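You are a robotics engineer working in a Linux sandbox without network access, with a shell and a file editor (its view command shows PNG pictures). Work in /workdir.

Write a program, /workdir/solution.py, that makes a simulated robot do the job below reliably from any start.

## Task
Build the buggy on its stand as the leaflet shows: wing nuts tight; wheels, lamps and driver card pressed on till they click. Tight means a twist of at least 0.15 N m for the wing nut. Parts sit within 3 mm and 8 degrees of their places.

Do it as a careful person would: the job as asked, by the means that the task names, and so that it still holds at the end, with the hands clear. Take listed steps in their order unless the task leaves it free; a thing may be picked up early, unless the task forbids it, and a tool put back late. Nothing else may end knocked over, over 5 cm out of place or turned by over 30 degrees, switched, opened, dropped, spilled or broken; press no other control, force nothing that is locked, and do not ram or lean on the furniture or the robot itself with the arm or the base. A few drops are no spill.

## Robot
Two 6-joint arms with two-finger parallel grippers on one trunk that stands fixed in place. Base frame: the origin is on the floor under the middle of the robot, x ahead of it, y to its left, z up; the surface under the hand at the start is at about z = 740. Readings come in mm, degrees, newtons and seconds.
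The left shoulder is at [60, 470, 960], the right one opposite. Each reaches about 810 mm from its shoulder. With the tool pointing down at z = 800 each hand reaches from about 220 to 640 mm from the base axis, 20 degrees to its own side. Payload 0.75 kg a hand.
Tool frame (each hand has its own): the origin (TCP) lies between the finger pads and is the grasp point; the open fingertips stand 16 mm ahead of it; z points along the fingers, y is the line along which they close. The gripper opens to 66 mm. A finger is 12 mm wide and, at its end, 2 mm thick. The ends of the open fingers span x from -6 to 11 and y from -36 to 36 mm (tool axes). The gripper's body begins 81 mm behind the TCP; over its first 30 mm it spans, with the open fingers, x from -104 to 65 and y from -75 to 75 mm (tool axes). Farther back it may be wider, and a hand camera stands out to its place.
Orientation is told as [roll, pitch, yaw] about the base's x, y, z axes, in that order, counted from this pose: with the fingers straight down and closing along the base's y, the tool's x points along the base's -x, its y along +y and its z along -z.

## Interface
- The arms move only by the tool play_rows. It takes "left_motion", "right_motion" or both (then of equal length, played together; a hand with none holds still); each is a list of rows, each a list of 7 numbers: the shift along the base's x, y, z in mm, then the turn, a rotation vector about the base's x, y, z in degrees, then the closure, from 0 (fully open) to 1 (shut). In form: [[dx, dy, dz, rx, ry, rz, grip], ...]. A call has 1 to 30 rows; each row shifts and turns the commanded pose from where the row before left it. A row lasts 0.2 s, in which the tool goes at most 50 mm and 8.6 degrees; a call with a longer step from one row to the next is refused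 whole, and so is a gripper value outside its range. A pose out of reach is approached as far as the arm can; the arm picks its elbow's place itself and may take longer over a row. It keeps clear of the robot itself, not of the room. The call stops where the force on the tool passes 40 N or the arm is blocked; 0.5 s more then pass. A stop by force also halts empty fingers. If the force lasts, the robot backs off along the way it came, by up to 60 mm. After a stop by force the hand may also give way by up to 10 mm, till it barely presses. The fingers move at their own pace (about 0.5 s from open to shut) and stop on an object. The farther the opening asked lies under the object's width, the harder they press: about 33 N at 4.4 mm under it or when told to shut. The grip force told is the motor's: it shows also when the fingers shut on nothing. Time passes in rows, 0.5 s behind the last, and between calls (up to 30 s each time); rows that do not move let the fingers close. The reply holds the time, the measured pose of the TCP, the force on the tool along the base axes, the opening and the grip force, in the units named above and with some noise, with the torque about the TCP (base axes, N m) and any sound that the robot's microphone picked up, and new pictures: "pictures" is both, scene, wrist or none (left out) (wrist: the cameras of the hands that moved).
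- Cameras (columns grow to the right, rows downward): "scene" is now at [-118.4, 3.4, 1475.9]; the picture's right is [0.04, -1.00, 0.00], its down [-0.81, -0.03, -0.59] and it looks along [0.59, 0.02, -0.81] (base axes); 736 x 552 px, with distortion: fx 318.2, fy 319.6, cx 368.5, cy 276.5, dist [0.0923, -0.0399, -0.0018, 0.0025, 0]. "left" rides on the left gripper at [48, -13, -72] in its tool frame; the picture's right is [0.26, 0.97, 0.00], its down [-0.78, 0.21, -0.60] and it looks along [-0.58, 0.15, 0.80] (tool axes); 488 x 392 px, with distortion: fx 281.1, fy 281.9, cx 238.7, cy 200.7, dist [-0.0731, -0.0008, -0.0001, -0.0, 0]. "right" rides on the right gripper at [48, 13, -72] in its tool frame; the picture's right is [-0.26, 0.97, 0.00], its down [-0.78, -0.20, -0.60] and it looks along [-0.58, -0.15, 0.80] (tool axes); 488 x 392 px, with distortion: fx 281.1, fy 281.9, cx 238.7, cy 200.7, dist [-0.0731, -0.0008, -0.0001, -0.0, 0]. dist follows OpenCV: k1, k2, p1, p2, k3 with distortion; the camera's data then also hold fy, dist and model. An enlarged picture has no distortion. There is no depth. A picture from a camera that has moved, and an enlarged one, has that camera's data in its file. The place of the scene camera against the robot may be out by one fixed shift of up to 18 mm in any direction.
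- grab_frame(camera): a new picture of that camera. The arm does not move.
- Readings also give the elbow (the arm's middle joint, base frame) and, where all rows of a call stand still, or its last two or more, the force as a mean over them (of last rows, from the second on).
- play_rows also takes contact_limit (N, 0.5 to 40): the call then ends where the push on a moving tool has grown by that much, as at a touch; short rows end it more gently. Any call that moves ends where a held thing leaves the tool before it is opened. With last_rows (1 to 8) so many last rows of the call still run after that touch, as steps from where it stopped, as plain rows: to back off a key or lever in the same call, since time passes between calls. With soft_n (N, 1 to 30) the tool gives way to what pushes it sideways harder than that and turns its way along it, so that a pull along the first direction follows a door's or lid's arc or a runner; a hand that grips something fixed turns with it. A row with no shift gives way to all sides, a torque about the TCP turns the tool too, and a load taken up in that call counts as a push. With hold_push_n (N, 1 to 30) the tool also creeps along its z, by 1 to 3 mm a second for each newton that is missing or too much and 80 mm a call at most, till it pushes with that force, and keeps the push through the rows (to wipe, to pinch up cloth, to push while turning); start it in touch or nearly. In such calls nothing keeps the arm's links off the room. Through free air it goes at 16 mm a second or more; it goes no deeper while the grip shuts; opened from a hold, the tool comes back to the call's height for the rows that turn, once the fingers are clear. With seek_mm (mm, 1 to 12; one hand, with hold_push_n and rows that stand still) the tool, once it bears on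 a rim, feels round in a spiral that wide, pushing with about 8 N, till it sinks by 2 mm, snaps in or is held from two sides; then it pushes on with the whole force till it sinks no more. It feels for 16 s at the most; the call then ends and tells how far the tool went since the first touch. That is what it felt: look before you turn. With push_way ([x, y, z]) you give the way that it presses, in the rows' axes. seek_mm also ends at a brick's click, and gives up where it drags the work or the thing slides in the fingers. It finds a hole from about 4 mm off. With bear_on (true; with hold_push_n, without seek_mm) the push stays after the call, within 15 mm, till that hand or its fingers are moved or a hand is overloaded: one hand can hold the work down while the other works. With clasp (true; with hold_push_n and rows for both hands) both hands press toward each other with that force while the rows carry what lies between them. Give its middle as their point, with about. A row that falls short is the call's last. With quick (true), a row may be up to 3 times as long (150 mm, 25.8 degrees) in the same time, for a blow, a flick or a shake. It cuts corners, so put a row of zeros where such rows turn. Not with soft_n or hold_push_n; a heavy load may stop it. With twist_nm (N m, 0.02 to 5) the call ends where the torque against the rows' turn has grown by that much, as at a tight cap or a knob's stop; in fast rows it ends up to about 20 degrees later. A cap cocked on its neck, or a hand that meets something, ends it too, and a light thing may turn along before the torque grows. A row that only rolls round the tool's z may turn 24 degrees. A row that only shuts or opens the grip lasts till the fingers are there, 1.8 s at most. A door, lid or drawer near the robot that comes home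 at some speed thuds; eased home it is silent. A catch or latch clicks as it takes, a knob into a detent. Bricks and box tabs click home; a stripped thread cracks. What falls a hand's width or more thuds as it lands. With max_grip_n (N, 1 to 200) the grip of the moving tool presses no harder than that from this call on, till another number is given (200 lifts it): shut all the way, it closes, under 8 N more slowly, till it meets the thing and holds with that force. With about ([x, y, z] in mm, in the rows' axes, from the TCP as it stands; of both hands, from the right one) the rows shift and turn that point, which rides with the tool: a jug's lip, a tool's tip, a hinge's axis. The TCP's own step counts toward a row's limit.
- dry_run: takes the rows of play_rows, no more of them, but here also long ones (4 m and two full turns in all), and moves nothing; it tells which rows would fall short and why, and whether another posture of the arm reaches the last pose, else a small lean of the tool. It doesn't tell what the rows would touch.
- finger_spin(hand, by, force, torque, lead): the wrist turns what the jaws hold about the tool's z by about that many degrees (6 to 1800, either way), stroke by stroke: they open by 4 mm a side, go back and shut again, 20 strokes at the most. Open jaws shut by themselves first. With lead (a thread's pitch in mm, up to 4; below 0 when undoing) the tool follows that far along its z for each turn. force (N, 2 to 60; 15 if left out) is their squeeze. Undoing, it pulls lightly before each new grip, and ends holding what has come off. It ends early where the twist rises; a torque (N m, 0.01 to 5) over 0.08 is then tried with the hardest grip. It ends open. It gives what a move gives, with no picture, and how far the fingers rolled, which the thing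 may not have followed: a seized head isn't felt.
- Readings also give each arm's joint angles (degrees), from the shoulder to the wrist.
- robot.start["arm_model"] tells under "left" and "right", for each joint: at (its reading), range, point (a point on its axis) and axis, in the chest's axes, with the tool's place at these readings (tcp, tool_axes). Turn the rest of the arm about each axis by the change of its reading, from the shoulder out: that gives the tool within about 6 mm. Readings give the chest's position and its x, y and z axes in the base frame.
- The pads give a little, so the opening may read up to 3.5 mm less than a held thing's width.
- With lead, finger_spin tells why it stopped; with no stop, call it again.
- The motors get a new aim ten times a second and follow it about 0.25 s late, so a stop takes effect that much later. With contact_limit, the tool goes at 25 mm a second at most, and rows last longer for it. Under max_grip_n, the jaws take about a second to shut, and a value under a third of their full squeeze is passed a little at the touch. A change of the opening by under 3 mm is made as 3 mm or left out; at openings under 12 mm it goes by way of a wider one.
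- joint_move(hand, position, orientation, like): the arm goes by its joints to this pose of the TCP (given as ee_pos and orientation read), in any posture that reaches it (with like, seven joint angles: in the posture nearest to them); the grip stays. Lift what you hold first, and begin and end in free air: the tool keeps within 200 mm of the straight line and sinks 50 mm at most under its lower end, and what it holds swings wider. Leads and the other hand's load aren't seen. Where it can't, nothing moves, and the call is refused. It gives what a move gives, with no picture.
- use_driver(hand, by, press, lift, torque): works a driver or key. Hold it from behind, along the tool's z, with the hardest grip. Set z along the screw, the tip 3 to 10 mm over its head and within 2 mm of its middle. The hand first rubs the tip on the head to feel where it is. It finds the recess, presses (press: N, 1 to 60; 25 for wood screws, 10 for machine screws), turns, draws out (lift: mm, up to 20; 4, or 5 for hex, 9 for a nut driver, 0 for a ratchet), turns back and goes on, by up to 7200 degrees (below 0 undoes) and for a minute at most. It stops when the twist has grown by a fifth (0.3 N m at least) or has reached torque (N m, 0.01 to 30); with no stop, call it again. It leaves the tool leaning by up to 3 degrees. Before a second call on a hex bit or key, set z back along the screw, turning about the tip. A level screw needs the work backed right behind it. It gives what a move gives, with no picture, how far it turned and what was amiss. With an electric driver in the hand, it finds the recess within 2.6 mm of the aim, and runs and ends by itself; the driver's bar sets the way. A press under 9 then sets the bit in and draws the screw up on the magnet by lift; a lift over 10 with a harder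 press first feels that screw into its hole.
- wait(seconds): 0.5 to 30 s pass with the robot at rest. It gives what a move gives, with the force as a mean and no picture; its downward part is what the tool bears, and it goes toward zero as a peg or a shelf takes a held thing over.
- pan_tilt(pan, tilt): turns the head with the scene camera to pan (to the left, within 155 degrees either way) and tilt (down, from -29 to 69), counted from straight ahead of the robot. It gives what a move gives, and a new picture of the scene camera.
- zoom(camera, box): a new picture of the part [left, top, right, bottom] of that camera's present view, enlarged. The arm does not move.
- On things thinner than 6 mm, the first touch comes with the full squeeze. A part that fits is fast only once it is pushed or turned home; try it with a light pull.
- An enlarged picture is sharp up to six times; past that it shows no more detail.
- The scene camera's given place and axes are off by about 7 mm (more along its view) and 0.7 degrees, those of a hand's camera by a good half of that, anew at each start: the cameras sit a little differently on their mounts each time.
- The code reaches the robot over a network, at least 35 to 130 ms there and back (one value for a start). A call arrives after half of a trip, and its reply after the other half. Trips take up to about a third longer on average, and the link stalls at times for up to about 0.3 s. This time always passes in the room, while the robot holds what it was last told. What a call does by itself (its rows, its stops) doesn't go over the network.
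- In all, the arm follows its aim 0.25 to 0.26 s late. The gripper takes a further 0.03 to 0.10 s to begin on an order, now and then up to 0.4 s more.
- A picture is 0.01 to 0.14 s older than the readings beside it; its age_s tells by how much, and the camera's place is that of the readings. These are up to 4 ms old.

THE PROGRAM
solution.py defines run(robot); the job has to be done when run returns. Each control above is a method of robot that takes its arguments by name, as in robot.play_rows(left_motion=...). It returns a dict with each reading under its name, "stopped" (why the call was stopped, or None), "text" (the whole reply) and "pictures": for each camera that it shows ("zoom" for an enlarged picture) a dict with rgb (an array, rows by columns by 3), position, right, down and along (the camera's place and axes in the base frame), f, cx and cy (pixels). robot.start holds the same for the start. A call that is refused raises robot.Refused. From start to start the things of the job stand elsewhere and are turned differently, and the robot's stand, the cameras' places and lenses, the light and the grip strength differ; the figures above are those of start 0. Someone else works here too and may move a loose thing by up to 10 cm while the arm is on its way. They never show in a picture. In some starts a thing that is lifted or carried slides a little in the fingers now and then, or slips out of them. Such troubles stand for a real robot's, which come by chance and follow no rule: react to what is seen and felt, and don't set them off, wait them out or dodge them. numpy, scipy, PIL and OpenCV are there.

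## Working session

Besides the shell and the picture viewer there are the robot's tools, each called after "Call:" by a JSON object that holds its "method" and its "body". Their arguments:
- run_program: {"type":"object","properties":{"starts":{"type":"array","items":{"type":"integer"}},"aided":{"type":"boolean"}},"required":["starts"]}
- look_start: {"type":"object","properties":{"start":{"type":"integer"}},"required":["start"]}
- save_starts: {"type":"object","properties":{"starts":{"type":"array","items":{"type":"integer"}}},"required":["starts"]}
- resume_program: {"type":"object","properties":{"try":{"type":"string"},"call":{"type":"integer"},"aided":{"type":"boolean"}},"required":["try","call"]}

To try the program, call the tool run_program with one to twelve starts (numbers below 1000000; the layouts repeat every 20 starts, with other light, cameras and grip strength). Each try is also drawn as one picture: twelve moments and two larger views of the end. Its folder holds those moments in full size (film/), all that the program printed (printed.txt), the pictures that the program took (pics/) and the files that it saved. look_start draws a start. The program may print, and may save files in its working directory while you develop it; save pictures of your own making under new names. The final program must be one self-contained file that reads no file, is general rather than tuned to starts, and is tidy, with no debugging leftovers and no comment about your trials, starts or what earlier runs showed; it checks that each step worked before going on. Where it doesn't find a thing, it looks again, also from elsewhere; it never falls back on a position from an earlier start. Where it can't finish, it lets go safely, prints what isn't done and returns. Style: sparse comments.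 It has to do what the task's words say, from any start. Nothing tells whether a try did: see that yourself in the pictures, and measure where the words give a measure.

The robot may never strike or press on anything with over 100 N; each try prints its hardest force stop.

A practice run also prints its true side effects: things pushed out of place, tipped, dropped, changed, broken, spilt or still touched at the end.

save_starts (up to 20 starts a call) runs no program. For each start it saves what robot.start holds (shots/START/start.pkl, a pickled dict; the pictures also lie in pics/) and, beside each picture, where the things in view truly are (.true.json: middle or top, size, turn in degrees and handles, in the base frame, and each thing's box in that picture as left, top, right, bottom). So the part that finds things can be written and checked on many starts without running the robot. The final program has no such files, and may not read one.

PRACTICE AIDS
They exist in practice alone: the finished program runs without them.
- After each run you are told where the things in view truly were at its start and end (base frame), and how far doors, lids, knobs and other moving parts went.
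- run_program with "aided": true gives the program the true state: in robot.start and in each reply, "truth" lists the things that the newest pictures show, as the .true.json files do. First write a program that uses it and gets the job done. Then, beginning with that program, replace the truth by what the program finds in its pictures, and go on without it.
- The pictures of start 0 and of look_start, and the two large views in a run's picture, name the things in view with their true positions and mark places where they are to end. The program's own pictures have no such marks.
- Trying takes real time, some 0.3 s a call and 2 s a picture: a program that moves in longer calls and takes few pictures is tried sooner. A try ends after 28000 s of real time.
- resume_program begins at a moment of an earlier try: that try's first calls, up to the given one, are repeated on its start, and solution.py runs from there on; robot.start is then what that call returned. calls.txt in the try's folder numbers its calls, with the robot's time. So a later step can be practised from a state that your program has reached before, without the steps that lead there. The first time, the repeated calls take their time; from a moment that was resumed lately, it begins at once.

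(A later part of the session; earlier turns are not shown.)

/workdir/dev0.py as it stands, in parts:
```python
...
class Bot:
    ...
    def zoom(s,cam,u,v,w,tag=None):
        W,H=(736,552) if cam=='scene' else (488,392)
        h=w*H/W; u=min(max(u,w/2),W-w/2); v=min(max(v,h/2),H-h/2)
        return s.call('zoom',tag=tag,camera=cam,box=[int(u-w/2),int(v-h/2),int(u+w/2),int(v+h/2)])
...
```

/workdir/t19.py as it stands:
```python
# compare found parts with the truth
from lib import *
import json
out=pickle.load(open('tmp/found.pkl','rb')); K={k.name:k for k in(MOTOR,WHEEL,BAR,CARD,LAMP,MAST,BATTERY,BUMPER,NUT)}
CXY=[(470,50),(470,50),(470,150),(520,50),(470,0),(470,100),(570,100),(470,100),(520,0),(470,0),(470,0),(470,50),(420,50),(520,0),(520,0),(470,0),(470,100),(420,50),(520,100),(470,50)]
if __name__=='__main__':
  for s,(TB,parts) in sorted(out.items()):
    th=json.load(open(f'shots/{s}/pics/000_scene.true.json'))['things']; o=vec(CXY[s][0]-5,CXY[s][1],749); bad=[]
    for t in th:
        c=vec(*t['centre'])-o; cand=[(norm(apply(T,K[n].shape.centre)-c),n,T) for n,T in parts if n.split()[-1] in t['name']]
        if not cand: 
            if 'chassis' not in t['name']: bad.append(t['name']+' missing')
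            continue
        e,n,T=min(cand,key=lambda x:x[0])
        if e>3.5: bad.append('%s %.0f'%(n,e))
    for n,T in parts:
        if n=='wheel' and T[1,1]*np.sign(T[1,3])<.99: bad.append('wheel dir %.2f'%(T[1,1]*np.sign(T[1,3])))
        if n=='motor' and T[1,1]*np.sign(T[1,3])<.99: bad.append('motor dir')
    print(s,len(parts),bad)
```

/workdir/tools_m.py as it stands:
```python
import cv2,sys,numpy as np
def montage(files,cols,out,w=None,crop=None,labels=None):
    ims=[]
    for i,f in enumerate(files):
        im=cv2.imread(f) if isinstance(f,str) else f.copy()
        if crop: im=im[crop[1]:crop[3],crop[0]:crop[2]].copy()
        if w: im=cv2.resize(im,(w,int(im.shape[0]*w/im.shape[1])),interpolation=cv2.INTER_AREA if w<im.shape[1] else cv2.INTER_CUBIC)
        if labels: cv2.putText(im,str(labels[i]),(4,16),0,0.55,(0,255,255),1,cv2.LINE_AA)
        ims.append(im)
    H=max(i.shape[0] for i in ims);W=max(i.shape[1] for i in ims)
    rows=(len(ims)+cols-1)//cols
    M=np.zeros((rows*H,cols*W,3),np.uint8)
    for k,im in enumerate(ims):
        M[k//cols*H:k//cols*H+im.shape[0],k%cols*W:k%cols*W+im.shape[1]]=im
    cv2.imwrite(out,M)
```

```bash
cd /workdir && cat src/45_hand.py src/60_plan.py lib.py t23.py
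```

```text
# ---------------------------------------------------------------- gripper and arm geometry

TIP = vec(4.2, 0, 16)
WIDE = 66.0
LENS = vec(48, 0, -72)
UPPER, FORE, HAND, CROOK = math.hypot(59.55, 300), 300.0, 199.75, math.degrees(math.atan2(59.55, 300))
LIMITS = np.array([[-175, 175], [-104, 70], [2, 178], [-175, 175], [10, 126], [-175, 175]], float)


def make_finger(s):
    blade = Solid([[(-0.9, 0, 16), (9.2, 0, 16), (9.2, s * 1.5, 16), (-0.9, s * 1.5, 16)],
                   [(-19.6, s * 5.2, -33), (18.4, s * 5.2, -33), (18.4, s * 23.5, -33), (-19.6, s * 23.5, -33)]], GRIPPER)
    blade.smooth[:] = True
    bulge = [(-19.9, -33), (18.4, -33), (27, -40), (31, -48), (27, -57), (-24, -57), (-29, -48)]
    return Shape([blade, prism(bulge, s * 5, s * 29, GRIPPER, 'y', trust=0), box(-22, 21, s * 6, s * 28, -74, -57, GRIPPER, trust=0)])


FINGERS = {s: make_finger(s) for s in BOTH}
PALM = Shape([box(-22, 20, -75, 75, -102, -73, GRIPPER), box(-33, 20, -60, 60, -102, -90, GRIPPER),
              box(38, 68, -28, 28, -96, -66, GRIPPER), box(18, 60, -22, 22, -120, -90, GRIPPER),
              box(-38, 18, -20, 20, -134, -100, GRIPPER), box(-115, -38, -24, 24, -140, -93, GRIPPER),
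              box(-28, 28, -36, 36, -230, -134, GRIPPER)])


def skin(solid, gap):
    """Points all over a solid that has two rings."""
    low, high = np.split(solid.points, 2)
    points = []
    for t in np.linspace(0, 1, int(np.linalg.norm(high - low, axis=1).max() / gap) + 2):
        ring = low + (high - low) * t
        for size in np.linspace(1, 0, int(solid.radius / 2 / gap) + 2 if t in (0, 1) else 1):
            loop = ring.mean(0) + (ring - ring.mean(0)) * size
            for a, b in zip(loop, np.roll(loop, -1, 0)):
                points.append(np.linspace(a, b, int(norm(b - a) / gap) + 1, endpoint=False))
    points = np.concatenate(points)
    return points[np.unique(np.rint(points / gap * 3), axis=0, return_index=True)[1]]


FINGER_SKIN = np.concatenate([skin(s, gap) for s, gap in zip(FINGERS[1].solids, (3.5, 9, 12))])
PALM_SKIN = np.concatenate([skin(s, 14) for s in PALM.solids])


def hand_points(opening):
    one = FINGER_SKIN + Y * opening / 2
    return np.r_[one, one * (1, -1, 1), PALM_SKIN]


# The farther from the fingertips, the less well a point's place is known.
HAND_SLACK = np.clip((10 - hand_points(0)[:, 2]) * 0.055, 0, 7)


def finger_things(T, opening):
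    return [(FINGERS[s], T @ pose(s * Y * opening / 2)) for s in BOTH]


def clearance(points, things, slack=0.0, enough=8.0):
    """The least distance from the points, less their slack, to the things; no more than `enough`."""
    least, reach = enough, enough + np.max(slack)
    slack = np.broadcast_to(slack, len(points))
    lo, hi = points.min(0) - reach, points.max(0) + reach
    for shape, T in things:
        c = apply(T, shape.centre)
        if norm(c - np.clip(c, lo, hi)) > shape.radius:
            continue
        P = (points - T[:3, 3]) @ T[:3, :3]
        near = ((P > shape.lo - reach) & (P < shape.hi + reach)).all(1)
        if not near.any():
            continue
        P, give = P[near], slack[near]
        for j in np.nonzero(((shape.los < P.max(0) + reach) & (shape.his > P.min(0) - reach)).all(1))[0]:
            s = shape.solids[j]
            least = min(least, ((P @ s.n.T - s.d).max(1) - give).min())
    return float(least)


def about_z(a):
    c, s = math.cos(a * RAD), math.sin(a * RAD)
    return np.array([[c, -s, 0], [s, c, 0], [0, 0, 1]])


def about_y(a):
    c, s = math.cos(a * RAD), math.sin(a * RAD)
    return np.array([[c, 0, s], [0, 1, 0], [-s, 0, c]])


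def forward(side, q):
    """The tool's pose in the base frame, and its Jacobian about the TCP for degrees."""
    shoulder = vec(60, 470 * side, 960)
    A = about_z(-side * q[0])
    B = A @ about_y(q[1])
    C = B @ about_y(q[2])
    D = C @ about_z(-side * q[3])
    R = D @ about_y(q[4]) @ about_z(-side * q[5])
    elbow = shoulder + B @ vec(59.55, 0, 300)
    wrist = elbow + C[:, 2] * FORE
    tcp = wrist + R[:, 2] * HAND
    axes = np.array([-side * Z, A[:, 1], A[:, 1], -side * C[:, 2], D[:, 1], -side * R[:, 2]])
    levers = tcp - np.array([shoulder, shoulder, elbow, wrist, wrist, wrist])
    return pose(tcp, R), np.c_[np.cross(axes, levers) * RAD, axes].T


def inverse(side, T):
    """Joint angles for one or many tool poses in the base frame, and the wrist's distance from the shoulder."""
    R = T[..., :3, :3]
    W = T[..., :3, 3] - R[..., 2] * HAND - vec(60, 470 * side, 960)
    d = np.linalg.norm(W, axis=-1)
    az, dip = np.arctan2(W[..., 1], W[..., 0]), np.arccos(W[..., 2] / d)
    a = np.arccos(np.clip((UPPER ** 2 + d ** 2 - FORE ** 2) / (2 * UPPER * d), -1, 1))
    b = np.arccos(np.clip((FORE ** 2 + d ** 2 - UPPER ** 2) / (2 * FORE * d), -1, 1))
    ca, sa, cb, sb = [v[..., None] for v in (np.cos(az), np.sin(az), np.cos(dip + b), np.sin(dip + b))]
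    u, v, w = ca * R[..., 0, :] + sa * R[..., 1, :], ca * R[..., 1, :] - sa * R[..., 0, :], R[..., 2, :]
    u, w = cb * u - sb * w, sb * u + cb * w
    q = [-side * az, dip - a - CROOK * RAD, a + b + CROOK * RAD, -side * np.arctan2(v[..., 2], u[..., 2]),
         np.arccos(np.clip(w[..., 2], -1, 1)), -side * np.arctan2(w[..., 1], -w[..., 0])]
    return np.stack(q, -1) / RAD, d


def within(q, d, margin=0.0, reach=603.0):
    return ((q >= LIMITS[:, 0] + margin) & (q <= LIMITS[:, 1] - margin)).all(-1) & (d < reach)
# ---------------------------------------------------------------- planning

# What stands round the board: the leaflet, the cloth and the wall; and the robot's own trunk, in the base frame.
ROOM = Shape([box(200, 400, -290, 290, TABLE_Z, 320, WHITE), box(130, 400, -650, -450, TABLE_Z, 50, TEAL),
              box(-400, 500, 670, 800, TABLE_Z, 800, WHITE)])
TRUNK = Shape([box(-300, 180, -650, 650, 700, 835, DARK)] + [rod((60, 470 * s), 85, 835, 1000, DARK) for s in BOTH])
REGRASP = 5.0


class Grasps:
    """All the ways to pinch a kind of part: tool poses in the part's frame, widths and costs."""
    made = {}

    def __init__(self, kind):
        poses, widths, costs = [], [], []
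        for point, axis, width, past in kind.pinches:
            first = unit(np.cross(axis, X if abs(axis[2]) > 0.9 else Z))
            for y in (axis, -axis):
                for R in turns(axis, 7.5):
                    R = np.array([np.cross(y, R @ first), y, R @ first]).T
                    G = pose(point - R @ (TIP - Z * past), R)
                    if clearance(apply(G, hand_points(width + 1)), [(kind.shape, np.eye(4))], HAND_SLACK * 0.3) > 0:
                        aside = norm(point - kind.shape.solids[0].centre) / kind.shape.radius
                        poses.append(G)
                        widths.append(width)
                        costs.append(2.0 * aside ** 2 + (0 if kind.axis is None else 1.0 * (R[:, 2] @ kind.axis) ** 2))
        self.G, self.width, self.cost = np.array(poses), np.array(widths), np.array(costs)

    @classmethod
    def of(cls, kind):
        if kind not in cls.made:
            cls.made[kind] = cls(kind)
        return cls.made[kind]


def strain(arm, T):
    """How awkward these tool poses are for an arm: infinite where it cannot take them."""
    q, d = inverse(arm.side, arm.board @ T)
    sight = -(T[..., 2, :3] @ unit(TIP - LENS))
    cost = (np.maximum(d - 545, 0) / 24) ** 2 + (np.maximum(0.8 - sight, 0) / 0.2) ** 2 + 1.5 * (1 + T[..., 2, 2])
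    cost += (np.maximum(25 - q[..., 4], 0) / 8) ** 2
    return np.where(within(q, d, 6, 597), cost, np.inf)


def off_ground(T, floor):
    """Whether the fingertips and the palm's corners stay over a flat."""
    corners = np.r_[PALM.points, [(x, y, 16) for x in (-1, 9) for y in (-5, 5)]]
    return (T[..., 2, :3] @ corners.T + T[..., 2, 3:]).min(-1) > floor


class Stance:
    """A tool pose at a part, with the opening and the way by which the empty fingers come or go."""

    def __init__(self, T, opening, back, room):
        self.T, self.opening, self.back, self.room = T, opening, back, room


def stance(arm, T, width, own, things, way=None, travel=8.0):
    """The roomiest stance at tool pose T, or None. The part, held, moves `travel` against `way` from there."""
    def room(U, opening, against):
        return clearance(apply(U, hand_points(opening)), against, HAND_SLACK, 4)

    carried = shifted(T, -travel * (-Z if way is None else way))
    least = min(room(T, width + 5, things), 4 if way is None else room(carried, width + 1, things))
    if least < 0.7 or not np.isfinite(strain(arm, carried)):
        return None
    for opening in (min(width + 16, WIDE), min(width + 10, WIDE), width + 5):
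        if opening > width + 5 and room(T, opening, things) < least - 0.7:
            continue
        for back in (Z, unit(Z - T[:3, 2]), -T[:3, 2]):
            if all(room(shifted(T, back * d), opening, things + own) > 1.0 for d in (7, 16, 30)):
                return Stance(T, opening, back, least)
    return None


class Leg:
    """One carry: the arm takes the part as at `take` and leaves it at the pose `to` as at `leave`."""

    def __init__(self, arm, width, take, leave, to, last, cost):
        self.arm, self.width, self.take, self.leave, self.to, self.last, self.cost = arm, width, take, leave, to, last, cost


def free_spots(kind, things):
    """Poses in which a part can be set down on the mat."""
    spots = [vec(x, y, 0) for x, ys in ((-133, (0, 60, 130, 210, 300)), (-60, (95, 180, 280, 370)), (20, (110, 190, 270)))
             for y in {s * y for y in ys for s in BOTH}]
    found = []
    for rest, R in enumerate(kind.rests[:kind.steady]):
        upright = [S for S in kind.twins if R[2, :3] @ S[:3, :3] @ R[2, :3] > 0.99]
        outline = apply(R, np.concatenate([skin(box(*np.c_[kind.shape.lo, kind.shape.hi].ravel(), DARK), 6)])) + Z * 9
        outline = outline[outline[:, 2] < outline[:, 2].min() + 12] * (1, 1, 0) + Z * 6
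        for at in spots:
            roomy = clearance((at + Z * 6)[None], things, 0, 99) > kind.shape.radius + 12
            for yaw in np.arange(0, 360 / len(upright), 15):
                P = apply(pose(at, about_z(yaw)), outline)
                if (np.abs(P[:, :2]) < MAT - 3).all() and (roomy or clearance(P, things) > 5.9):
                    found.append(lying(kind, rest, at, yaw))
    return np.array(found).reshape(-1, 4, 4)


def plan(kind, start, goals, way, travel, arms, things, grasps=None, shun=lambda arm, T: 0):
    """The first leg of the easiest way to bring a part from `start` to one of the goals, by regrasps if need be.

    With `grasps`, the part is in the first arm's hand in that one way.
    """
    table = Grasps.of(kind)
    G, width, extra = table.G, table.width, table.cost
    if grasps is not None:
        G, width, extra = np.r_[G, [grasps[0]]], np.r_[width, grasps[1]], np.r_[extra, 0]
    places, rows = [], []

    def add(poses, nodes, floor):
        poses, nodes = np.repeat(poses, len(kind.twins), 0) @ np.tile(kind.twins, (len(poses), 1, 1)), np.repeat(nodes, len(kind.twins))
        levels, group = np.unique(poses[:, 2].round(3), axis=0, return_inverse=True)
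        for j in range(len(levels)):
            i = np.nonzero(group == j)[0]
            k = np.nonzero(off_ground(poses[i[0]] @ G, floor))[0]
            T = poses[i, None] @ G[k]
            for a, arm in enumerate(arms):
                cost = strain(arm, T) + extra[k] / 2
                ii, kk = np.nonzero(np.isfinite(cost))
                rows.append(np.c_[len(places) + i[ii], nodes[i[ii]], a * len(G) + k[kk], cost[ii, kk]])
        places.extend(poses)

    seen = {}

    def check(row):
        place, node, (a, k) = places[int(row[0])], int(row[1]), divmod(int(row[2]), len(G))
        T = place @ G[k]
        key = (a, node, *T[:3].round(1).ravel())
        if key not in seen:
            seen[key] = stance(arms[a], T, width[k], [(kind.shape, place)], things, *((way, travel + 3) if node == 1 else ()))
        return seen[key]

    add(np.array(goals), np.ones(len(goals)), 0)
    if grasps is None:
        add(start[None], np.zeros(1), TABLE_Z)
    else:
        rows.append(np.array([[0, 0, len(G) - 1, 0]]))
    best = None
    for regrasps in (False, True):
        if regrasps:
            spots = free_spots(kind, things)
            add(spots, np.arange(len(spots)) + 2, 1.0)
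        E = np.concatenate(rows)
        node, key, cost = E[:, 1].astype(int), E[:, 2].astype(int), E[:, 3].copy()
        cost[node > 1] += REGRASP / 2
        checked = (node == 0) & (grasps is not None)
        while True:
            path, total = cheapest(node, key, cost)
            todo = [i for i in path if not checked[i]]
            if not todo or (best and total >= best.cost):
                break
            alike = [np.nonzero((node == node[i]) & ~checked & (np.abs(cost - cost[i]) < 1e-6))[0] for i in todo]
            for i in np.unique(np.concatenate(alike)):
                s, checked[i] = check(E[i]), True
                cost[i] += np.inf if s is None else 0.35 * (4 - s.room) ** 1.5 + (shun(arms[key[i] // len(G)], s.T) if node[i] < 2 else 0)
        if path and not todo and (best is None or total < best.cost):
            a, k = divmod(key[path[0]], len(G))
            take = None if grasps is not None else check(E[path[0]])
            best = Leg(arms[a], width[k], take, check(E[path[1]]), places[int(E[path[1], 0])], len(path) == 2, total)
            best.info = [(arms[key[i] // len(G)].name[0], round(cost[i], 1), E[i]) for i in path], places, G
        if best and best.cost < REGRASP + 3:
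            break
    return best


def cheapest(node, key, cost):
    """The cheapest chain of entries from node 0 to node 1; entries with the same key are joined by a carry."""
    value = np.full(max(node.max(initial=0), 1) + 1, np.inf)
    value[1] = 0
    for _ in range(3 if len(value) > 2 else 1):
        onward = np.full(key.max(initial=0) + 1, np.inf)
        landing = np.where(node > 0, cost + value[node], np.inf)
        np.minimum.at(onward, key, landing)
        leaving = cost + onward[key]
        value[:] = np.inf
        np.minimum.at(value, node, leaving)
        value[1] = 0
    path, at = [], 0
    while at != 1 and np.isfinite(value[0]) and len(path) < 6:
        i = np.where(node == at, leaving, np.inf).argmin()
        j = np.where(key == key[i], landing, np.inf).argmin()
        path, at = path + [i, j], node[j]
    return path, value[0]
import glob,os
for _f in sorted(glob.glob('/workdir/src/*.py')):
    exec(compile(open(_f).read(),_f,'exec'))
import pickle
from tools_m import montage
np.set_printoptions(precision=2,suppress=True,linewidth=170)
def overlay(v,movers,others=(),scale=1,count=1500):
    im=cv2.resize(v.rgb[...,::-1],None,fx=scale,fy=scale,interpolation=cv2.INTER_CUBIC)
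    e=Edges(v,list(movers),list(others),4,count)
    if e.n:
        met=(e.score*np.exp(-.5*(e.offset/1.5)**2)).max(1)
        for p,m in zip(e.uv,met):
            cv2.circle(im,tuple(int(round(((x+.5)*scale-.5)*16)) for x in p),12,(0,255,0) if m>.4 else (0,0,255),-1,cv2.LINE_AA,4)
    return im
def render(v,things):
    uv=np.stack(np.meshgrid(np.arange(v.w),np.arange(v.h)),-1).reshape(-1,2).astype(float)
    return cast(things,v.T[:3,3],v.rays(uv))[1].reshape(v.h,v.w,3).astype(np.uint8)[...,::-1].copy()
def ortho(v,x0,x1,y0,y1,z,s):
    xs=np.arange(x1,x0,-1/s);ys=np.arange(y1,y0,-1/s)
    P=np.stack(np.broadcast_arrays(xs[:,None],ys[None,:],z),-1).astype(float)
    uv=v.project(P)[0].astype(np.float32)
    return cv2.remap(v.rgb[...,::-1],uv[...,0],uv[...,1],cv2.INTER_CUBIC)
def lastrun(s=None):
    return sorted(glob.glob('/workdir/runs/*_start%s'%('*' if s is None else s)))[-1]
def loadpic(f):
    import json
    d=json.load(open(f[:-4]+'.json')); d['rgb']=cv2.imread(f)[...,::-1].copy(); return d
from lib import *
from t19 import CXY,K
import sys,time
class FA:
    def __init__(s,name,side,B): s.name,s.side,s.board=name,side,B
out=pickle.load(open('tmp/found.pkl','rb'))
slide=float(os.environ.get('SLIDE',0))
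for s in map(int,sys.argv[1:]):
    B=pose((CXY[s][0]-5-slide,CXY[s][1],749)); arms=[FA('left',1,B),FA('right',-1,B)]
    parts=[[K[n],T] for n,T in out[s][1]]; done=[]; line=[]; t0=time.time()
    for seat in make_seats():
        c=[p for p in parts if p[0] is seat.kind]; goal=ON_STAND@seat.T
        if not c: done.append((seat.kind.shape,goal)); line.append('?'); continue
        p=min(c,key=lambda p:norm(p[1][:3,3]-goal[:3,3])); parts=[x for x in parts if x is not p]
        things=[(BOARD,np.eye(4)),(CHASSIS,ON_STAND),(ROOM,np.eye(4)),(TRUNK,inv(B))]+done+[(k.shape,T) for k,T in parts]
        goals=[goal] if seat.kind is not NUT else [shifted(goal,Z*9)@pose(R=R) for R in turns(Z,15,180)]
        t=time.time(); leg=plan(seat.kind,p[1],goals,seat.way,seat.travel if seat.kind is not NUT else 2,arms,things)
        nm=''.join(w[0] for w in seat.name.split()[:-1])+seat.name.split()[-1][:3]
        if leg is None: line.append(nm+':NONE')
        else:
            info,places,G=leg.info; e=info[-1][2]; T=places[int(e[0])]@G[int(e[2])%len(G)]
            line.append('%s:%s%.0f/%.0f°'%(nm,''.join(i[0] for i in info[::2]),leg.cost,angle(T[:3,2],-Z))+('[%.0fs]'%(time.time()-t) if time.time()-t>5 else ''))
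        done.append((seat.kind.shape,goal))
    print(s,CXY[s],'%.0fs'%(time.time()-t0),' '.join(line),flush=True)
```

```bash
cd /workdir && cat src/50_find.py t17.py && ls
```

```text
# ---------------------------------------------------------------- finding things

def tones(rgb):
    return np.log(np.asarray(rgb, np.float32) + np.float32(BLACK)) @ TONE.T.astype(np.float32)


def mosaic(pics):
    """One view from enlarged pictures that the same camera took without moving."""
    f = max(p['f'] for p in pics)
    spans = [(f / p['f'], vec(p['cx'], p['cy']), vec(*p['rgb'].shape[1::-1])) for p in pics]
    centre = np.max([c * k for k, c, _ in spans], 0)
    size = tuple(int(n) for n in centre + np.max([(wh - c) * k for k, c, wh in spans], 0))
    rgb, valid = np.zeros(size[::-1] + (3,), np.uint8), np.zeros(size[::-1], np.uint8)
    for p, (k, c, _) in zip(pics, spans):
        A = np.c_[np.eye(2) * k, centre - c * k]
        here = cv2.warpAffine(np.ones(p['rgb'].shape[:2], np.uint8), A, size, flags=cv2.INTER_NEAREST) > 0
        rgb[here] = cv2.warpAffine(np.ascontiguousarray(p['rgb']), A, size, borderMode=cv2.BORDER_REPLICATE)[here]
        valid[here] = 1
    view = View(dict(pics[0], rgb=rgb, f=f, cx=centre[0], cy=centre[1]))
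    view.valid = valid
    return view


def mat_pose(view):
    """The board's pose in the frame of the view, from the largest blue patch; None if there is no such patch."""
    tone = tones(view.smooth)
    blue = (tone[..., 1] < -0.2) & (np.abs(tone[..., 2]) < 0.25 * -tone[..., 1])
    blue = cv2.morphologyEx(blue.astype(np.uint8), cv2.MORPH_OPEN, np.ones((3, 3), np.uint8))
    outlines = cv2.findContours(blue, cv2.RETR_EXTERNAL, cv2.CHAIN_APPROX_SIMPLE)[0]
    if not outlines:
        return None
    P = view.on_level(max(outlines, key=cv2.contourArea)[:, 0].astype(float), MAT_HEIGHT)
    centre, size, yaw = cv2.minAreaRect(P[:, :2].astype(np.float32))
    if np.abs(np.sort(size) / (2 * MAT) - 1).max() > 0.15:
        return None
    return pose((*centre, MAT_HEIGHT), rot(Z * ((yaw + (90 if size[0] > size[1] else 0) + 90) % 180 - 90)))


def heights(things, xy, sign=1):
    """The level of the things' top (or, with sign -1, underside) at these places."""
    eye = vec(*xy.mean(0), sign * 1e6)
    rays = np.c_[xy, np.zeros(len(xy))] - eye
    rays /= np.linalg.norm(rays, axis=1)[:, None]
    return eye[2] + rays[:, 2] * cast(things, eye, rays)[0]


def lying(kind, rest, at, yaw):
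    return pose(at, about_z(yaw)) @ kind.rests[rest]


def settle(kind, T, things):
    """The pose in which a part let go near T comes to lie on the things, and whether it lies on one level."""
    centre = apply(T, kind.shape.solids[0].centre)
    rest = max(kind.rests, key=lambda R: R[2, :3] @ T[2, :3])
    up = T[:3, :3] @ rest[2, :3]
    T = motion(np.r_[0, 0, 0, unit(np.cross(up, Z)) * angle(up, Z)], centre) @ T
    T = shifted(T, -Z * apply(T, kind.shape.points)[:, 2].min())
    if kind is MAST and T[2, 2] > 0.9:
        return T, True
    t = np.arange(-kind.shape.radius, kind.shape.radius, 1.5)
    xy = np.stack(np.meshgrid(t, t), -1).reshape(-1, 2) + apply(T, kind.shape.centre)[:2]
    under = heights([(kind.shape, T)], xy, -1)
    xy, under = xy[under < 1e3], under[under < 1e3]
    floor = np.maximum(heights(things, xy), TABLE_Z)
    rise, arms = floor - under, xy - centre[:2]
    low = floor[under < 1.5]
    if np.ptp(low) < 0.5 and rise.max() < low.max() + 0.1:
        return shifted(T, Z * low.max()), True
    best = linprog([1, 0, 0], -np.c_[np.ones(len(xy)), arms], -rise, bounds=[(None, None), (-0.3, 0.3), (-0.3, 0.3)]).x
    return motion(np.r_[0, 0, best[0], best[2] / RAD, -best[1] / RAD, 0], centre * (1, 1, 0)) @ T, False


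def leeway(kind, level, shift, turn):
    """How a part at rest may differ from its pose."""
    tip = 2.0 if kind in (NUT, CARD, MAST) else 0.15
    return spread((shift, shift, 0.1), (tip, tip, turn)) if level else spread((shift, shift, 1.0), (2.5, 2.5, turn))


class Finder:
    """Tells parts in a view by their colours, against the things that are already known."""

    def __init__(self, view, known):
        self.view, self.known, self.maps = view, list(known), {}
        scale = view.f / norm(view.T[:3, 3] - view.on_level(vec(view.w, view.h) / 2, 0)[0])
        self.step = step = max(1, int(scale / 0.62))
        self.scale = scale / step
        self.tone = tones(view.smooth[::step, ::step])
        self.uv = np.stack(np.meshgrid(np.arange(0, view.w, step), np.arange(0, view.h, step)), -1).astype(float)
        size = self.tone.shape[:2]
        self.rays = view.rays(self.uv.reshape(-1, 2))
        self.depth, colour, who = cast(self.known, view.T[:3, 3], self.rays)
        colour[who < 0] = TABLE
        expect = tones(colour).reshape(*size, 3)
        seen = (view.valid[::step, ::step] > 0) & (who >= 0).reshape(size)
        self.floor = view.on_level(self.uv.reshape(-1, 2), 0).reshape(*size, 3)
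        flats = [seen & (np.abs(colour - c).sum(1) < 1).reshape(size) for c in (BLUE, TABLE)]
        off, rim = self.tone - expect, (np.abs(self.floor[..., :2]) < MAT + 45).all(-1)
        casts = [np.median(off[m & rim], 0) for m in flats if (m & rim).sum() > 200] or [np.zeros(3)]
        self.tone -= casts[-1]
        expect[flats[0]] += casts[0] - casts[-1]
        off = self.tone - expect
        plain = ((flats[0] | flats[1]) & (np.abs(off) < (0.4, 0.1, 0.07)).all(-1)).astype(np.float32)
        self.tone[..., 0] -= cv2.blur(off[..., 0] * plain, (61, 61)) / (cv2.blur(plain, (61, 61)) + 0.02)
        self.usual = np.zeros(size, np.float32)
        for shift in ((0, 0), (1, 0), (-1, 0), (0, 1), (0, -1)):
            off = self.tone - np.roll(expect, shift, (0, 1))
            shade = np.clip(-off[..., 0], 0, None)
            width = np.where(flats[0] | flats[1], 1.0, 2.0)
            misfit = (off[..., 1] ** 2 / (0.07 + 0.1 * shade) ** 2 + off[..., 2] ** 2 / 0.05 ** 2) / width ** 2
            light = 12 / width ** 2 * np.exp(-0.5 * (off[..., 0] / 0.07 / width) ** 2) + 0.4 * np.exp(-(shade / 0.8) ** 2) * (shade > 0)
            self.usual = np.maximum(self.usual, light * np.exp(-0.5 * misfit))
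        self.usual[~seen] = 1.0

    def likeness(self, colour):
        """For each pixel, the chance that it shows this colour and not what is known to be there."""
        key = tuple(colour)
        if key not in self.maps:
            want = tones(colour * 0.85)
            width = vec(0.38, 0.1, 0.06) + vec(0, 0.2, 0.14) * norm(want[1:])
            self.maps[key] = np.exp((self.tone - want) ** 2 @ (-0.5 / width ** 2).astype(np.float32))
        return self.maps[key] / (self.maps[key] + self.usual + 0.04)

    def stencil(self, kind, T):
        """Points on the seen side of a part, with their colours, and points just outside its outline."""
        eye, centre, r = self.view.T[:3, 3], apply(T, kind.shape.centre), kind.shape.radius + 5
        ahead = unit(centre - eye)
        u = unit(np.cross(ahead, self.view.T[:3, 0]))
        gap = max(1.2, r / 22)
        t = np.arange(-r, r, gap)
        plane = (centre + t[:, None, None] * u + t[:, None] * np.cross(ahead, u)).reshape(-1, 3)
        rays = (plane - eye) / np.linalg.norm(plane - eye, axis=1)[:, None]
        dist, colour, who = cast([(kind.shape, T)], eye, rays, shade=0)
        away = cv2.distanceTransform((who < 0).reshape(len(t), -1).astype(np.uint8), cv2.DIST_L2, 3).ravel() * gap
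        inner, outer = np.nonzero((who == 0) & (colour.max(1) > 30))[0], np.nonzero((away > 2) & (away < 2.3 + 1.3 * gap))[0]
        inner, outer = [i[np.linspace(0, len(i) - 1, min(n, len(i))).astype(int)] for i, n in ((inner, 80), (outer, 50))]
        return eye + rays[inner] * dist[inner, None], colour[inner], plane[outer]

    def layers(self, kind):
        colours = np.unique([s.colour for s in kind.shape.solids if s.colour.max() > 30], axis=0)
        stack = np.array([self.likeness(c) for c in colours])
        blend = np.minimum(1, stack.sum(0))
        return colours, np.concatenate([0.88 * stack + 0.12 * blend, [1 - blend]])

    def match(self, layers, inner, colour, outer):
        """How well stencils, given as points in the world, lie on the picture: 1 at best."""
        colours, stack = layers
        which = np.r_[np.abs(colour[:, None] - colours).sum(2).argmin(1), np.full(outer.shape[-2], len(colours))]
        uv = np.rint(self.view.project(np.concatenate([inner, outer], -2))[0] / self.step).astype(int)
        value = stack[which, np.clip(uv[..., 1], 0, stack.shape[1] - 1), np.clip(uv[..., 0], 0, stack.shape[2] - 1)]
        members = which[:, None] == np.arange(len(stack))
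        counts = members.sum(0)
        means = value @ members / np.maximum(counts, 1)
        return np.exp(np.log(0.05 + means[..., :-1]) @ counts[:-1] / len(colour)) * (0.25 + 0.75 * means[..., -1] ** 2)

    def spots(self, kind, layers, count, near, radius):
        """Pixels where the body of such a part may be."""
        reach = (np.abs(self.floor[..., :2]) < MAT + (130, 150)).all(-1) & (self.floor[..., 0] > -MAT[0] - 55)
        reach &= (self.floor[..., 0] < MAT[0] + 35) | (np.abs(self.floor[..., 1]) > 270)
        if near is not None:
            reach &= np.linalg.norm(self.floor[..., :2] - near[:2], axis=-1) < radius + kind.shape.radius
        r = int(kind.shape.radius * self.scale)
        colours, stack = layers
        share = (self.stencil(kind, kind.rests[-1])[1][:, None] == colours).all(2).mean(0)
        tint = np.exp(sum(w * np.log(cv2.blur(layer, (r | 1,) * 2) + 0.01) for w, layer in zip(share, stack)))
        tint = cv2.GaussianBlur((tint * cv2.blur(stack[-1], (4 * r | 1,) * 2) ** 3).astype(np.float32), (0, 0), r / 4) * reach
        size = np.sort(kind.shape.his[0] - kind.shape.los[0])[1] * self.scale
        body, found = cv2.blur(1 - stack[-1], (int(0.6 * size) | 1,) * 2), []
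        body[(self.uv / self.step % max(1, round(size / 7))).any(-1)] = 0
        for _ in range(count + 7):
            away = np.linalg.norm(self.uv - self.uv.reshape(-1, 2)[tint.argmax()], axis=-1) / self.step
            here = (away < r + 2) & (body > 0.3) & reach
            found.append(self.uv[here][np.argsort(-body[here])[:150]])
            tint[away < r + 2] = 0
        return np.concatenate(found)

    def guesses(self, kind, layers, uv):
        """The likeliest poses for a part of this kind, best first."""
        found, eye = [], self.view.T[:3, 3]
        for rest, R in enumerate(kind.rests):
            height = apply(R, kind.shape.solids[0].centre)[2]
            floor = np.maximum(heights(self.known[:1], self.view.on_level(uv, height)[:, :2]), TABLE_Z).clip(max=0)
            at = self.view.on_level(uv, height + floor) - Z * height
            if kind is MAST and R[2, 2] > 0.9:
                at = MAST_HOLDER[None]
            bearing = np.arctan2(at[:, 1] - eye[1], at[:, 0] - eye[0])
            middle = np.argsort(bearing)[len(at) // 2]
            spins = Rotation.from_rotvec(np.outer(bearing[middle] - bearing, Z)).as_matrix()
            upright = [S for S in kind.twins if R[2, :3] @ S[:3, :3] @ R[2, :3] > 0.99]
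            for yaw in np.arange(0, 360 / len(upright), 15 if kind.shape.radius < 40 else 7.5):
                inner, colour, outer = self.stencil(kind, lying(kind, rest, at[middle], yaw))
                value = self.match(layers, (inner - at[middle]) @ spins + at[:, None], colour,
                                   (outer - at[middle]) @ spins + at[:, None])
                for _ in range(5):
                    i = value.argmax()
                    found.append((value[i], rest, at[i], yaw + (bearing[i] - bearing[middle]) / RAD))
                    value[np.linalg.norm(at - at[i], axis=1) < 14] = 0
        found.sort(key=lambda g: -g[0])
        return [(v, lying(kind, rest, at, yaw)) for v, rest, at, yaw in found if v > max(0.15, 0.4 * found[0][0])]

    def judge(self, kind, layers, T):
        """How sure it is that a part lies near T, and the pose that fits best."""
        eye = self.view.T[:3, 3]
        steps = np.linspace(-1, 1, 17)
        for size in (0.3, 0.3, 0.12):
            S, level = settle(kind, T, self.known)
            old, new = apply(T, kind.shape.centre), apply(S, kind.shape.centre)
            centre = old + (old - eye) * (new[2] - old[2]) / (old[2] - eye[2])
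            T = shifted(S, centre - new)
            inner, colour, outer = self.stencil(kind, T)
            best, reach = np.zeros(3), size * (kind.shape.radius + 5)
            for way in [vec(*a[:2] * reach, 0) for a in T[:3, :3].T if abs(a[2]) < 0.8] + [Z * 10]:
                moves = best + np.outer(steps, way)
                spins = Rotation.from_rotvec(np.outer(-moves[:, 2] * RAD, Z)).as_matrix()
                at = centre + moves[:, None] * (1, 1, 0)
                value = self.match(layers, (inner - centre) @ spins + at, colour, (outer - centre) @ spins + at)
                best = moves[(value - 0.01 * steps ** 2).argmax()]
            T = motion(vec(*best[:2], 0, 0, 0, best[2]), centre) @ T
        T, level = settle(kind, T, self.known)
        fit = track([self.view], [(kind.shape, T)], self.known, apply(T, kind.shape.centre), leeway(kind, level, 1.5, 5), 120)
        T = fit.M @ T
        return math.sqrt(self.match(layers, *self.stencil(kind, T)) * (0.2 + 0.8 * fit.quality)), T

    def take(self, kind, T):
        """Counts a found part among the known things."""
        self.known.append((kind.shape, T))
        covered = cast([(kind.shape, T)], self.view.T[:3, 3], self.rays)[2].reshape(self.usual.shape) == 0
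        self.usual[cv2.dilate(covered.astype(np.uint8), np.ones((3, 3), np.uint8)) > 0] = 8

    def find(self, kind, count, near=None, radius=150.0):
        """The poses of up to `count` parts of this kind, the surest first."""
        layers = self.layers(kind)
        uv = self.spots(kind, layers, count, near, radius)
        guesses = self.guesses(kind, layers, uv) if len(uv) else []
        judged, apart = [], max(14.0, 0.7 * kind.shape.radius)
        while guesses and len(judged) < count + 3:
            spot = apply(guesses[0][1], kind.shape.centre)
            here = [norm(apply(T, kind.shape.centre) - spot) < apart for _, T in guesses]
            rivals = []
            for (value, T), same in zip(guesses, here):
                if same and value > 0.65 * guesses[0][0] and len(rivals) < 6 and all(kind.turn(T, U) > 20 for U in rivals):
                    rivals.append(T)
            judged.append(max((self.judge(kind, layers, T) for T in rivals), key=lambda j: j[0]))
            guesses = [g for g, same in zip(guesses, here) if not same]
        found = []
        self.last = getattr(self, 'last', [])
        for sure, T in sorted(judged, key=lambda j: -j[0]):
            if len(found) < count and sure > 0.45 and all(norm(apply(T, kind.shape.centre) - apply(U, kind.shape.centre)) > apart for U in found):
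                self.take(kind, T)
                found.append(T)
                self.last.append((kind.name, sure))
            elif sure > 0.42: self.last.append(('_', sure))
        return found
from lib import *
import time,sys,json
ORDER=[(MOTOR,4),(WHEEL,4),(BAR,2),(CARD,1),(LAMP,2),(MAST,1),(BATTERY,1),(BUMPER,1),(NUT,2)]
def scene(s):
    d=glob.glob(f'runs/00[45]_start{s}/pics')[0]
    TB=mat_pose(View(loadpic(d+'/002_scene.png')))
    v=mosaic([loadpic(d+f'/00{k}_zoom.png') for k in(3,4,5)]); T0=v.T.copy(); v.T=inv(TB)@v.T
    known=[(BOARD,np.eye(4)),(CHASSIS,ON_STAND)]
    for pr in(spread(6,(.8,.8,.6)),spread(2,.3)):
        f=track([v],known,[],vec(0,0,0),pr,900); v.T=inv(f.M)@v.T
    return v,known,T0@inv(v.T),f.quality
if __name__=='__main__':
  ims=[];out=pickle.load(open('tmp/found.pkl','rb')) if os.path.exists('tmp/found.pkl') else {}
  for s in map(int,sys.argv[1:]):
    t=time.time(); v,known,TB,q=scene(s); t1=time.time(); F=Finder(v,known); t2=time.time(); parts=[]
    for k,n in ORDER:
        f=F.find(k,n)
        if 0<len(f)<n: f+=F.find(k,n-len(f))
        parts+=[(k,T) for T in f]
    print(s,TB[:3,3].round(),rotvec(TB[:3,:3]).round(1),round(q,2),len(parts),'t %.1f %.1f %.1f'%(t1-t,t2-t1,time.time()-t2),' '.join('%s%d'%(n[:2] if n!='wing nut' else 'nu',100*x) for n,x in F.last))
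    out=pickle.load(open('tmp/found.pkl','rb')); out[s]=(TB,[(k.name,T) for k,T in parts]); pickle.dump(out,open('tmp/found.pkl','wb'))
    uv=v.project(np.array([[x,y,z] for x,z in((-220,0),(200,60)) for y in(-450,450)]))[0]; a=np.maximum(uv.min(0),0).astype(int); b=uv.max(0).astype(int)
    ims.append(overlay(v,[(k.shape,T) for k,T in parts],known,count=900)[a[1]:b[1],a[0]:b[0]])
    if len(sys.argv)==2: ims.append(cv2.resize(np.dstack([np.uint8(np.clip(F.usual*128,0,255))]*3),(v.w,v.h))[a[1]:b[1],a[0]:b[0]])
  montage(ims,1 if len(ims)<4 else 2,'tmp/a.png',w=1500 if len(ims)<4 else 980)
__pycache__
dev0.py
dev1.py
dev2.py
est.py
kin.py
lib.py
pics
plot.py
pmodel.py
runs
shots
solution.py
src
start0
t1.py
t10.py
t11.py
t12.py
t13.py
t14.py
t15.py
t16.py
t17.py
t18.py
t19.py
t2.py
t20.py
t21.py
t22.py
t23.py
t3.py
t4.py
t5.py
t6.py
t7.py
t8.py
t9.py
tmp
tools_m.py
```

View /workdir/start0/pics/000_scene.png

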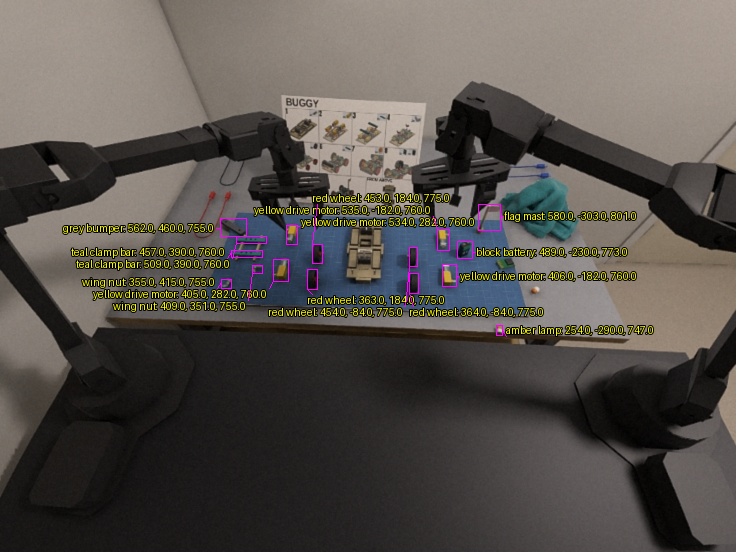

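```bash
cd /workdir && ls runs | head -80 | tr '\n' ' '; ls tmp | head -100 | tr '\n' ' '; ls runs/003*/pics runs/002*/pics runs/001*/pics 2>/dev/null | grep png | tr '\n' ' '; cat dev2.py | head -80
```

```text
002_start1 003_start0 004_start0 004_start1 004_start2 004_start3 004_start4 004_start5 004_start6 004_start7 004_start8 004_start9 005_start10 005_start11 005_start12 005_start13 005_start14 005_start15 005_start16 005_start17 005_start18 005_start19 006_start0 007_start2 008_start2 009_start2 010_start2 011_start2 012_start2 013_start2 014_start0 014_start1 014_start12 014_start3 014_start6 014_start8 a.png b.png c.png cams.pkl d.png fing.pkl fing2.pkl fit1.pkl found.pkl o1 o2 ov0.png ov1.png times.txt 000_left.png 000_right.png 000_scene.png 000_left.png 000_right.png 000_scene.png 001_scene.png 002_scene.png 003_zoom.png 004_zoom.png 005_zoom.png 006_zoom.png 007_zoom.png 008_zoom.png 009_zoom.png from dev1 import *
class Bot2(Bot1):
    def jmove(s,h,p,R,tag=None):
        o=Rot.from_matrix(R@R0).as_euler('xyz',degrees=True)
        s.cmd[h]=(np.array(p,float),R)
        return s.call('joint_move',tag=tag,hand=h,position=list(map(float,p)),orientation=list(map(float,o)))
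    def q(s,h): return ik(h,*s.pose(h))
    def qc(s,h): return ik(h,*s.cmd[h])
    def qrows(s,h,Q,tag=None,pictures='none',**k):
        P=[s.cmd[h]]+[fk(h,q) for q in Q]
        rows=[[*(P[i+1][0]-P[i][0]),*tov(P[i+1][1]@P[i][1].T),s.g[h]] for i in range(len(Q))]
        s.cmd[h]=P[-1]; q0=s.q(h)
        r=s.call('play_rows',tag=tag,pictures=pictures,**{h+'_motion':rows},**k); s.log[-1].update(Q=np.array(Q),q0=q0,q1=s.q(h))
        return r
```

```bash
cd /workdir && cat > t24.py <<'EOF'
from lib import *
fs=sorted(glob.glob('runs/003_start0/pics/*zoom.png'))
montage([cv2.imread(f) for f in fs[:6]],3,'tmp/a.png',w=640)
EOF
python t24.py; cat tools_m.py
```

```text
import cv2,sys,numpy as np
def montage(files,cols,out,w=None,crop=None,labels=None):
    ims=[]
    for i,f in enumerate(files):
        im=cv2.imread(f) if isinstance(f,str) else f.copy()
        if crop: im=im[crop[1]:crop[3],crop[0]:crop[2]].copy()
        if w: im=cv2.resize(im,(w,int(im.shape[0]*w/im.shape[1])),interpolation=cv2.INTER_AREA if w<im.shape[1] else cv2.INTER_CUBIC)
        if labels: cv2.putText(im,str(labels[i]),(4,16),0,0.55,(0,255,255),1,cv2.LINE_AA)
        ims.append(im)
    H=max(i.shape[0] for i in ims);W=max(i.shape[1] for i in ims)
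    rows=(len(ims)+cols-1)//cols
    M=np.zeros((rows*H,cols*W,3),np.uint8)
    for k,im in enumerate(ims):
        M[k//cols*H:k//cols*H+im.shape[0],k%cols*W:k%cols*W+im.shape[1]]=im
    cv2.imwrite(out,M)
```

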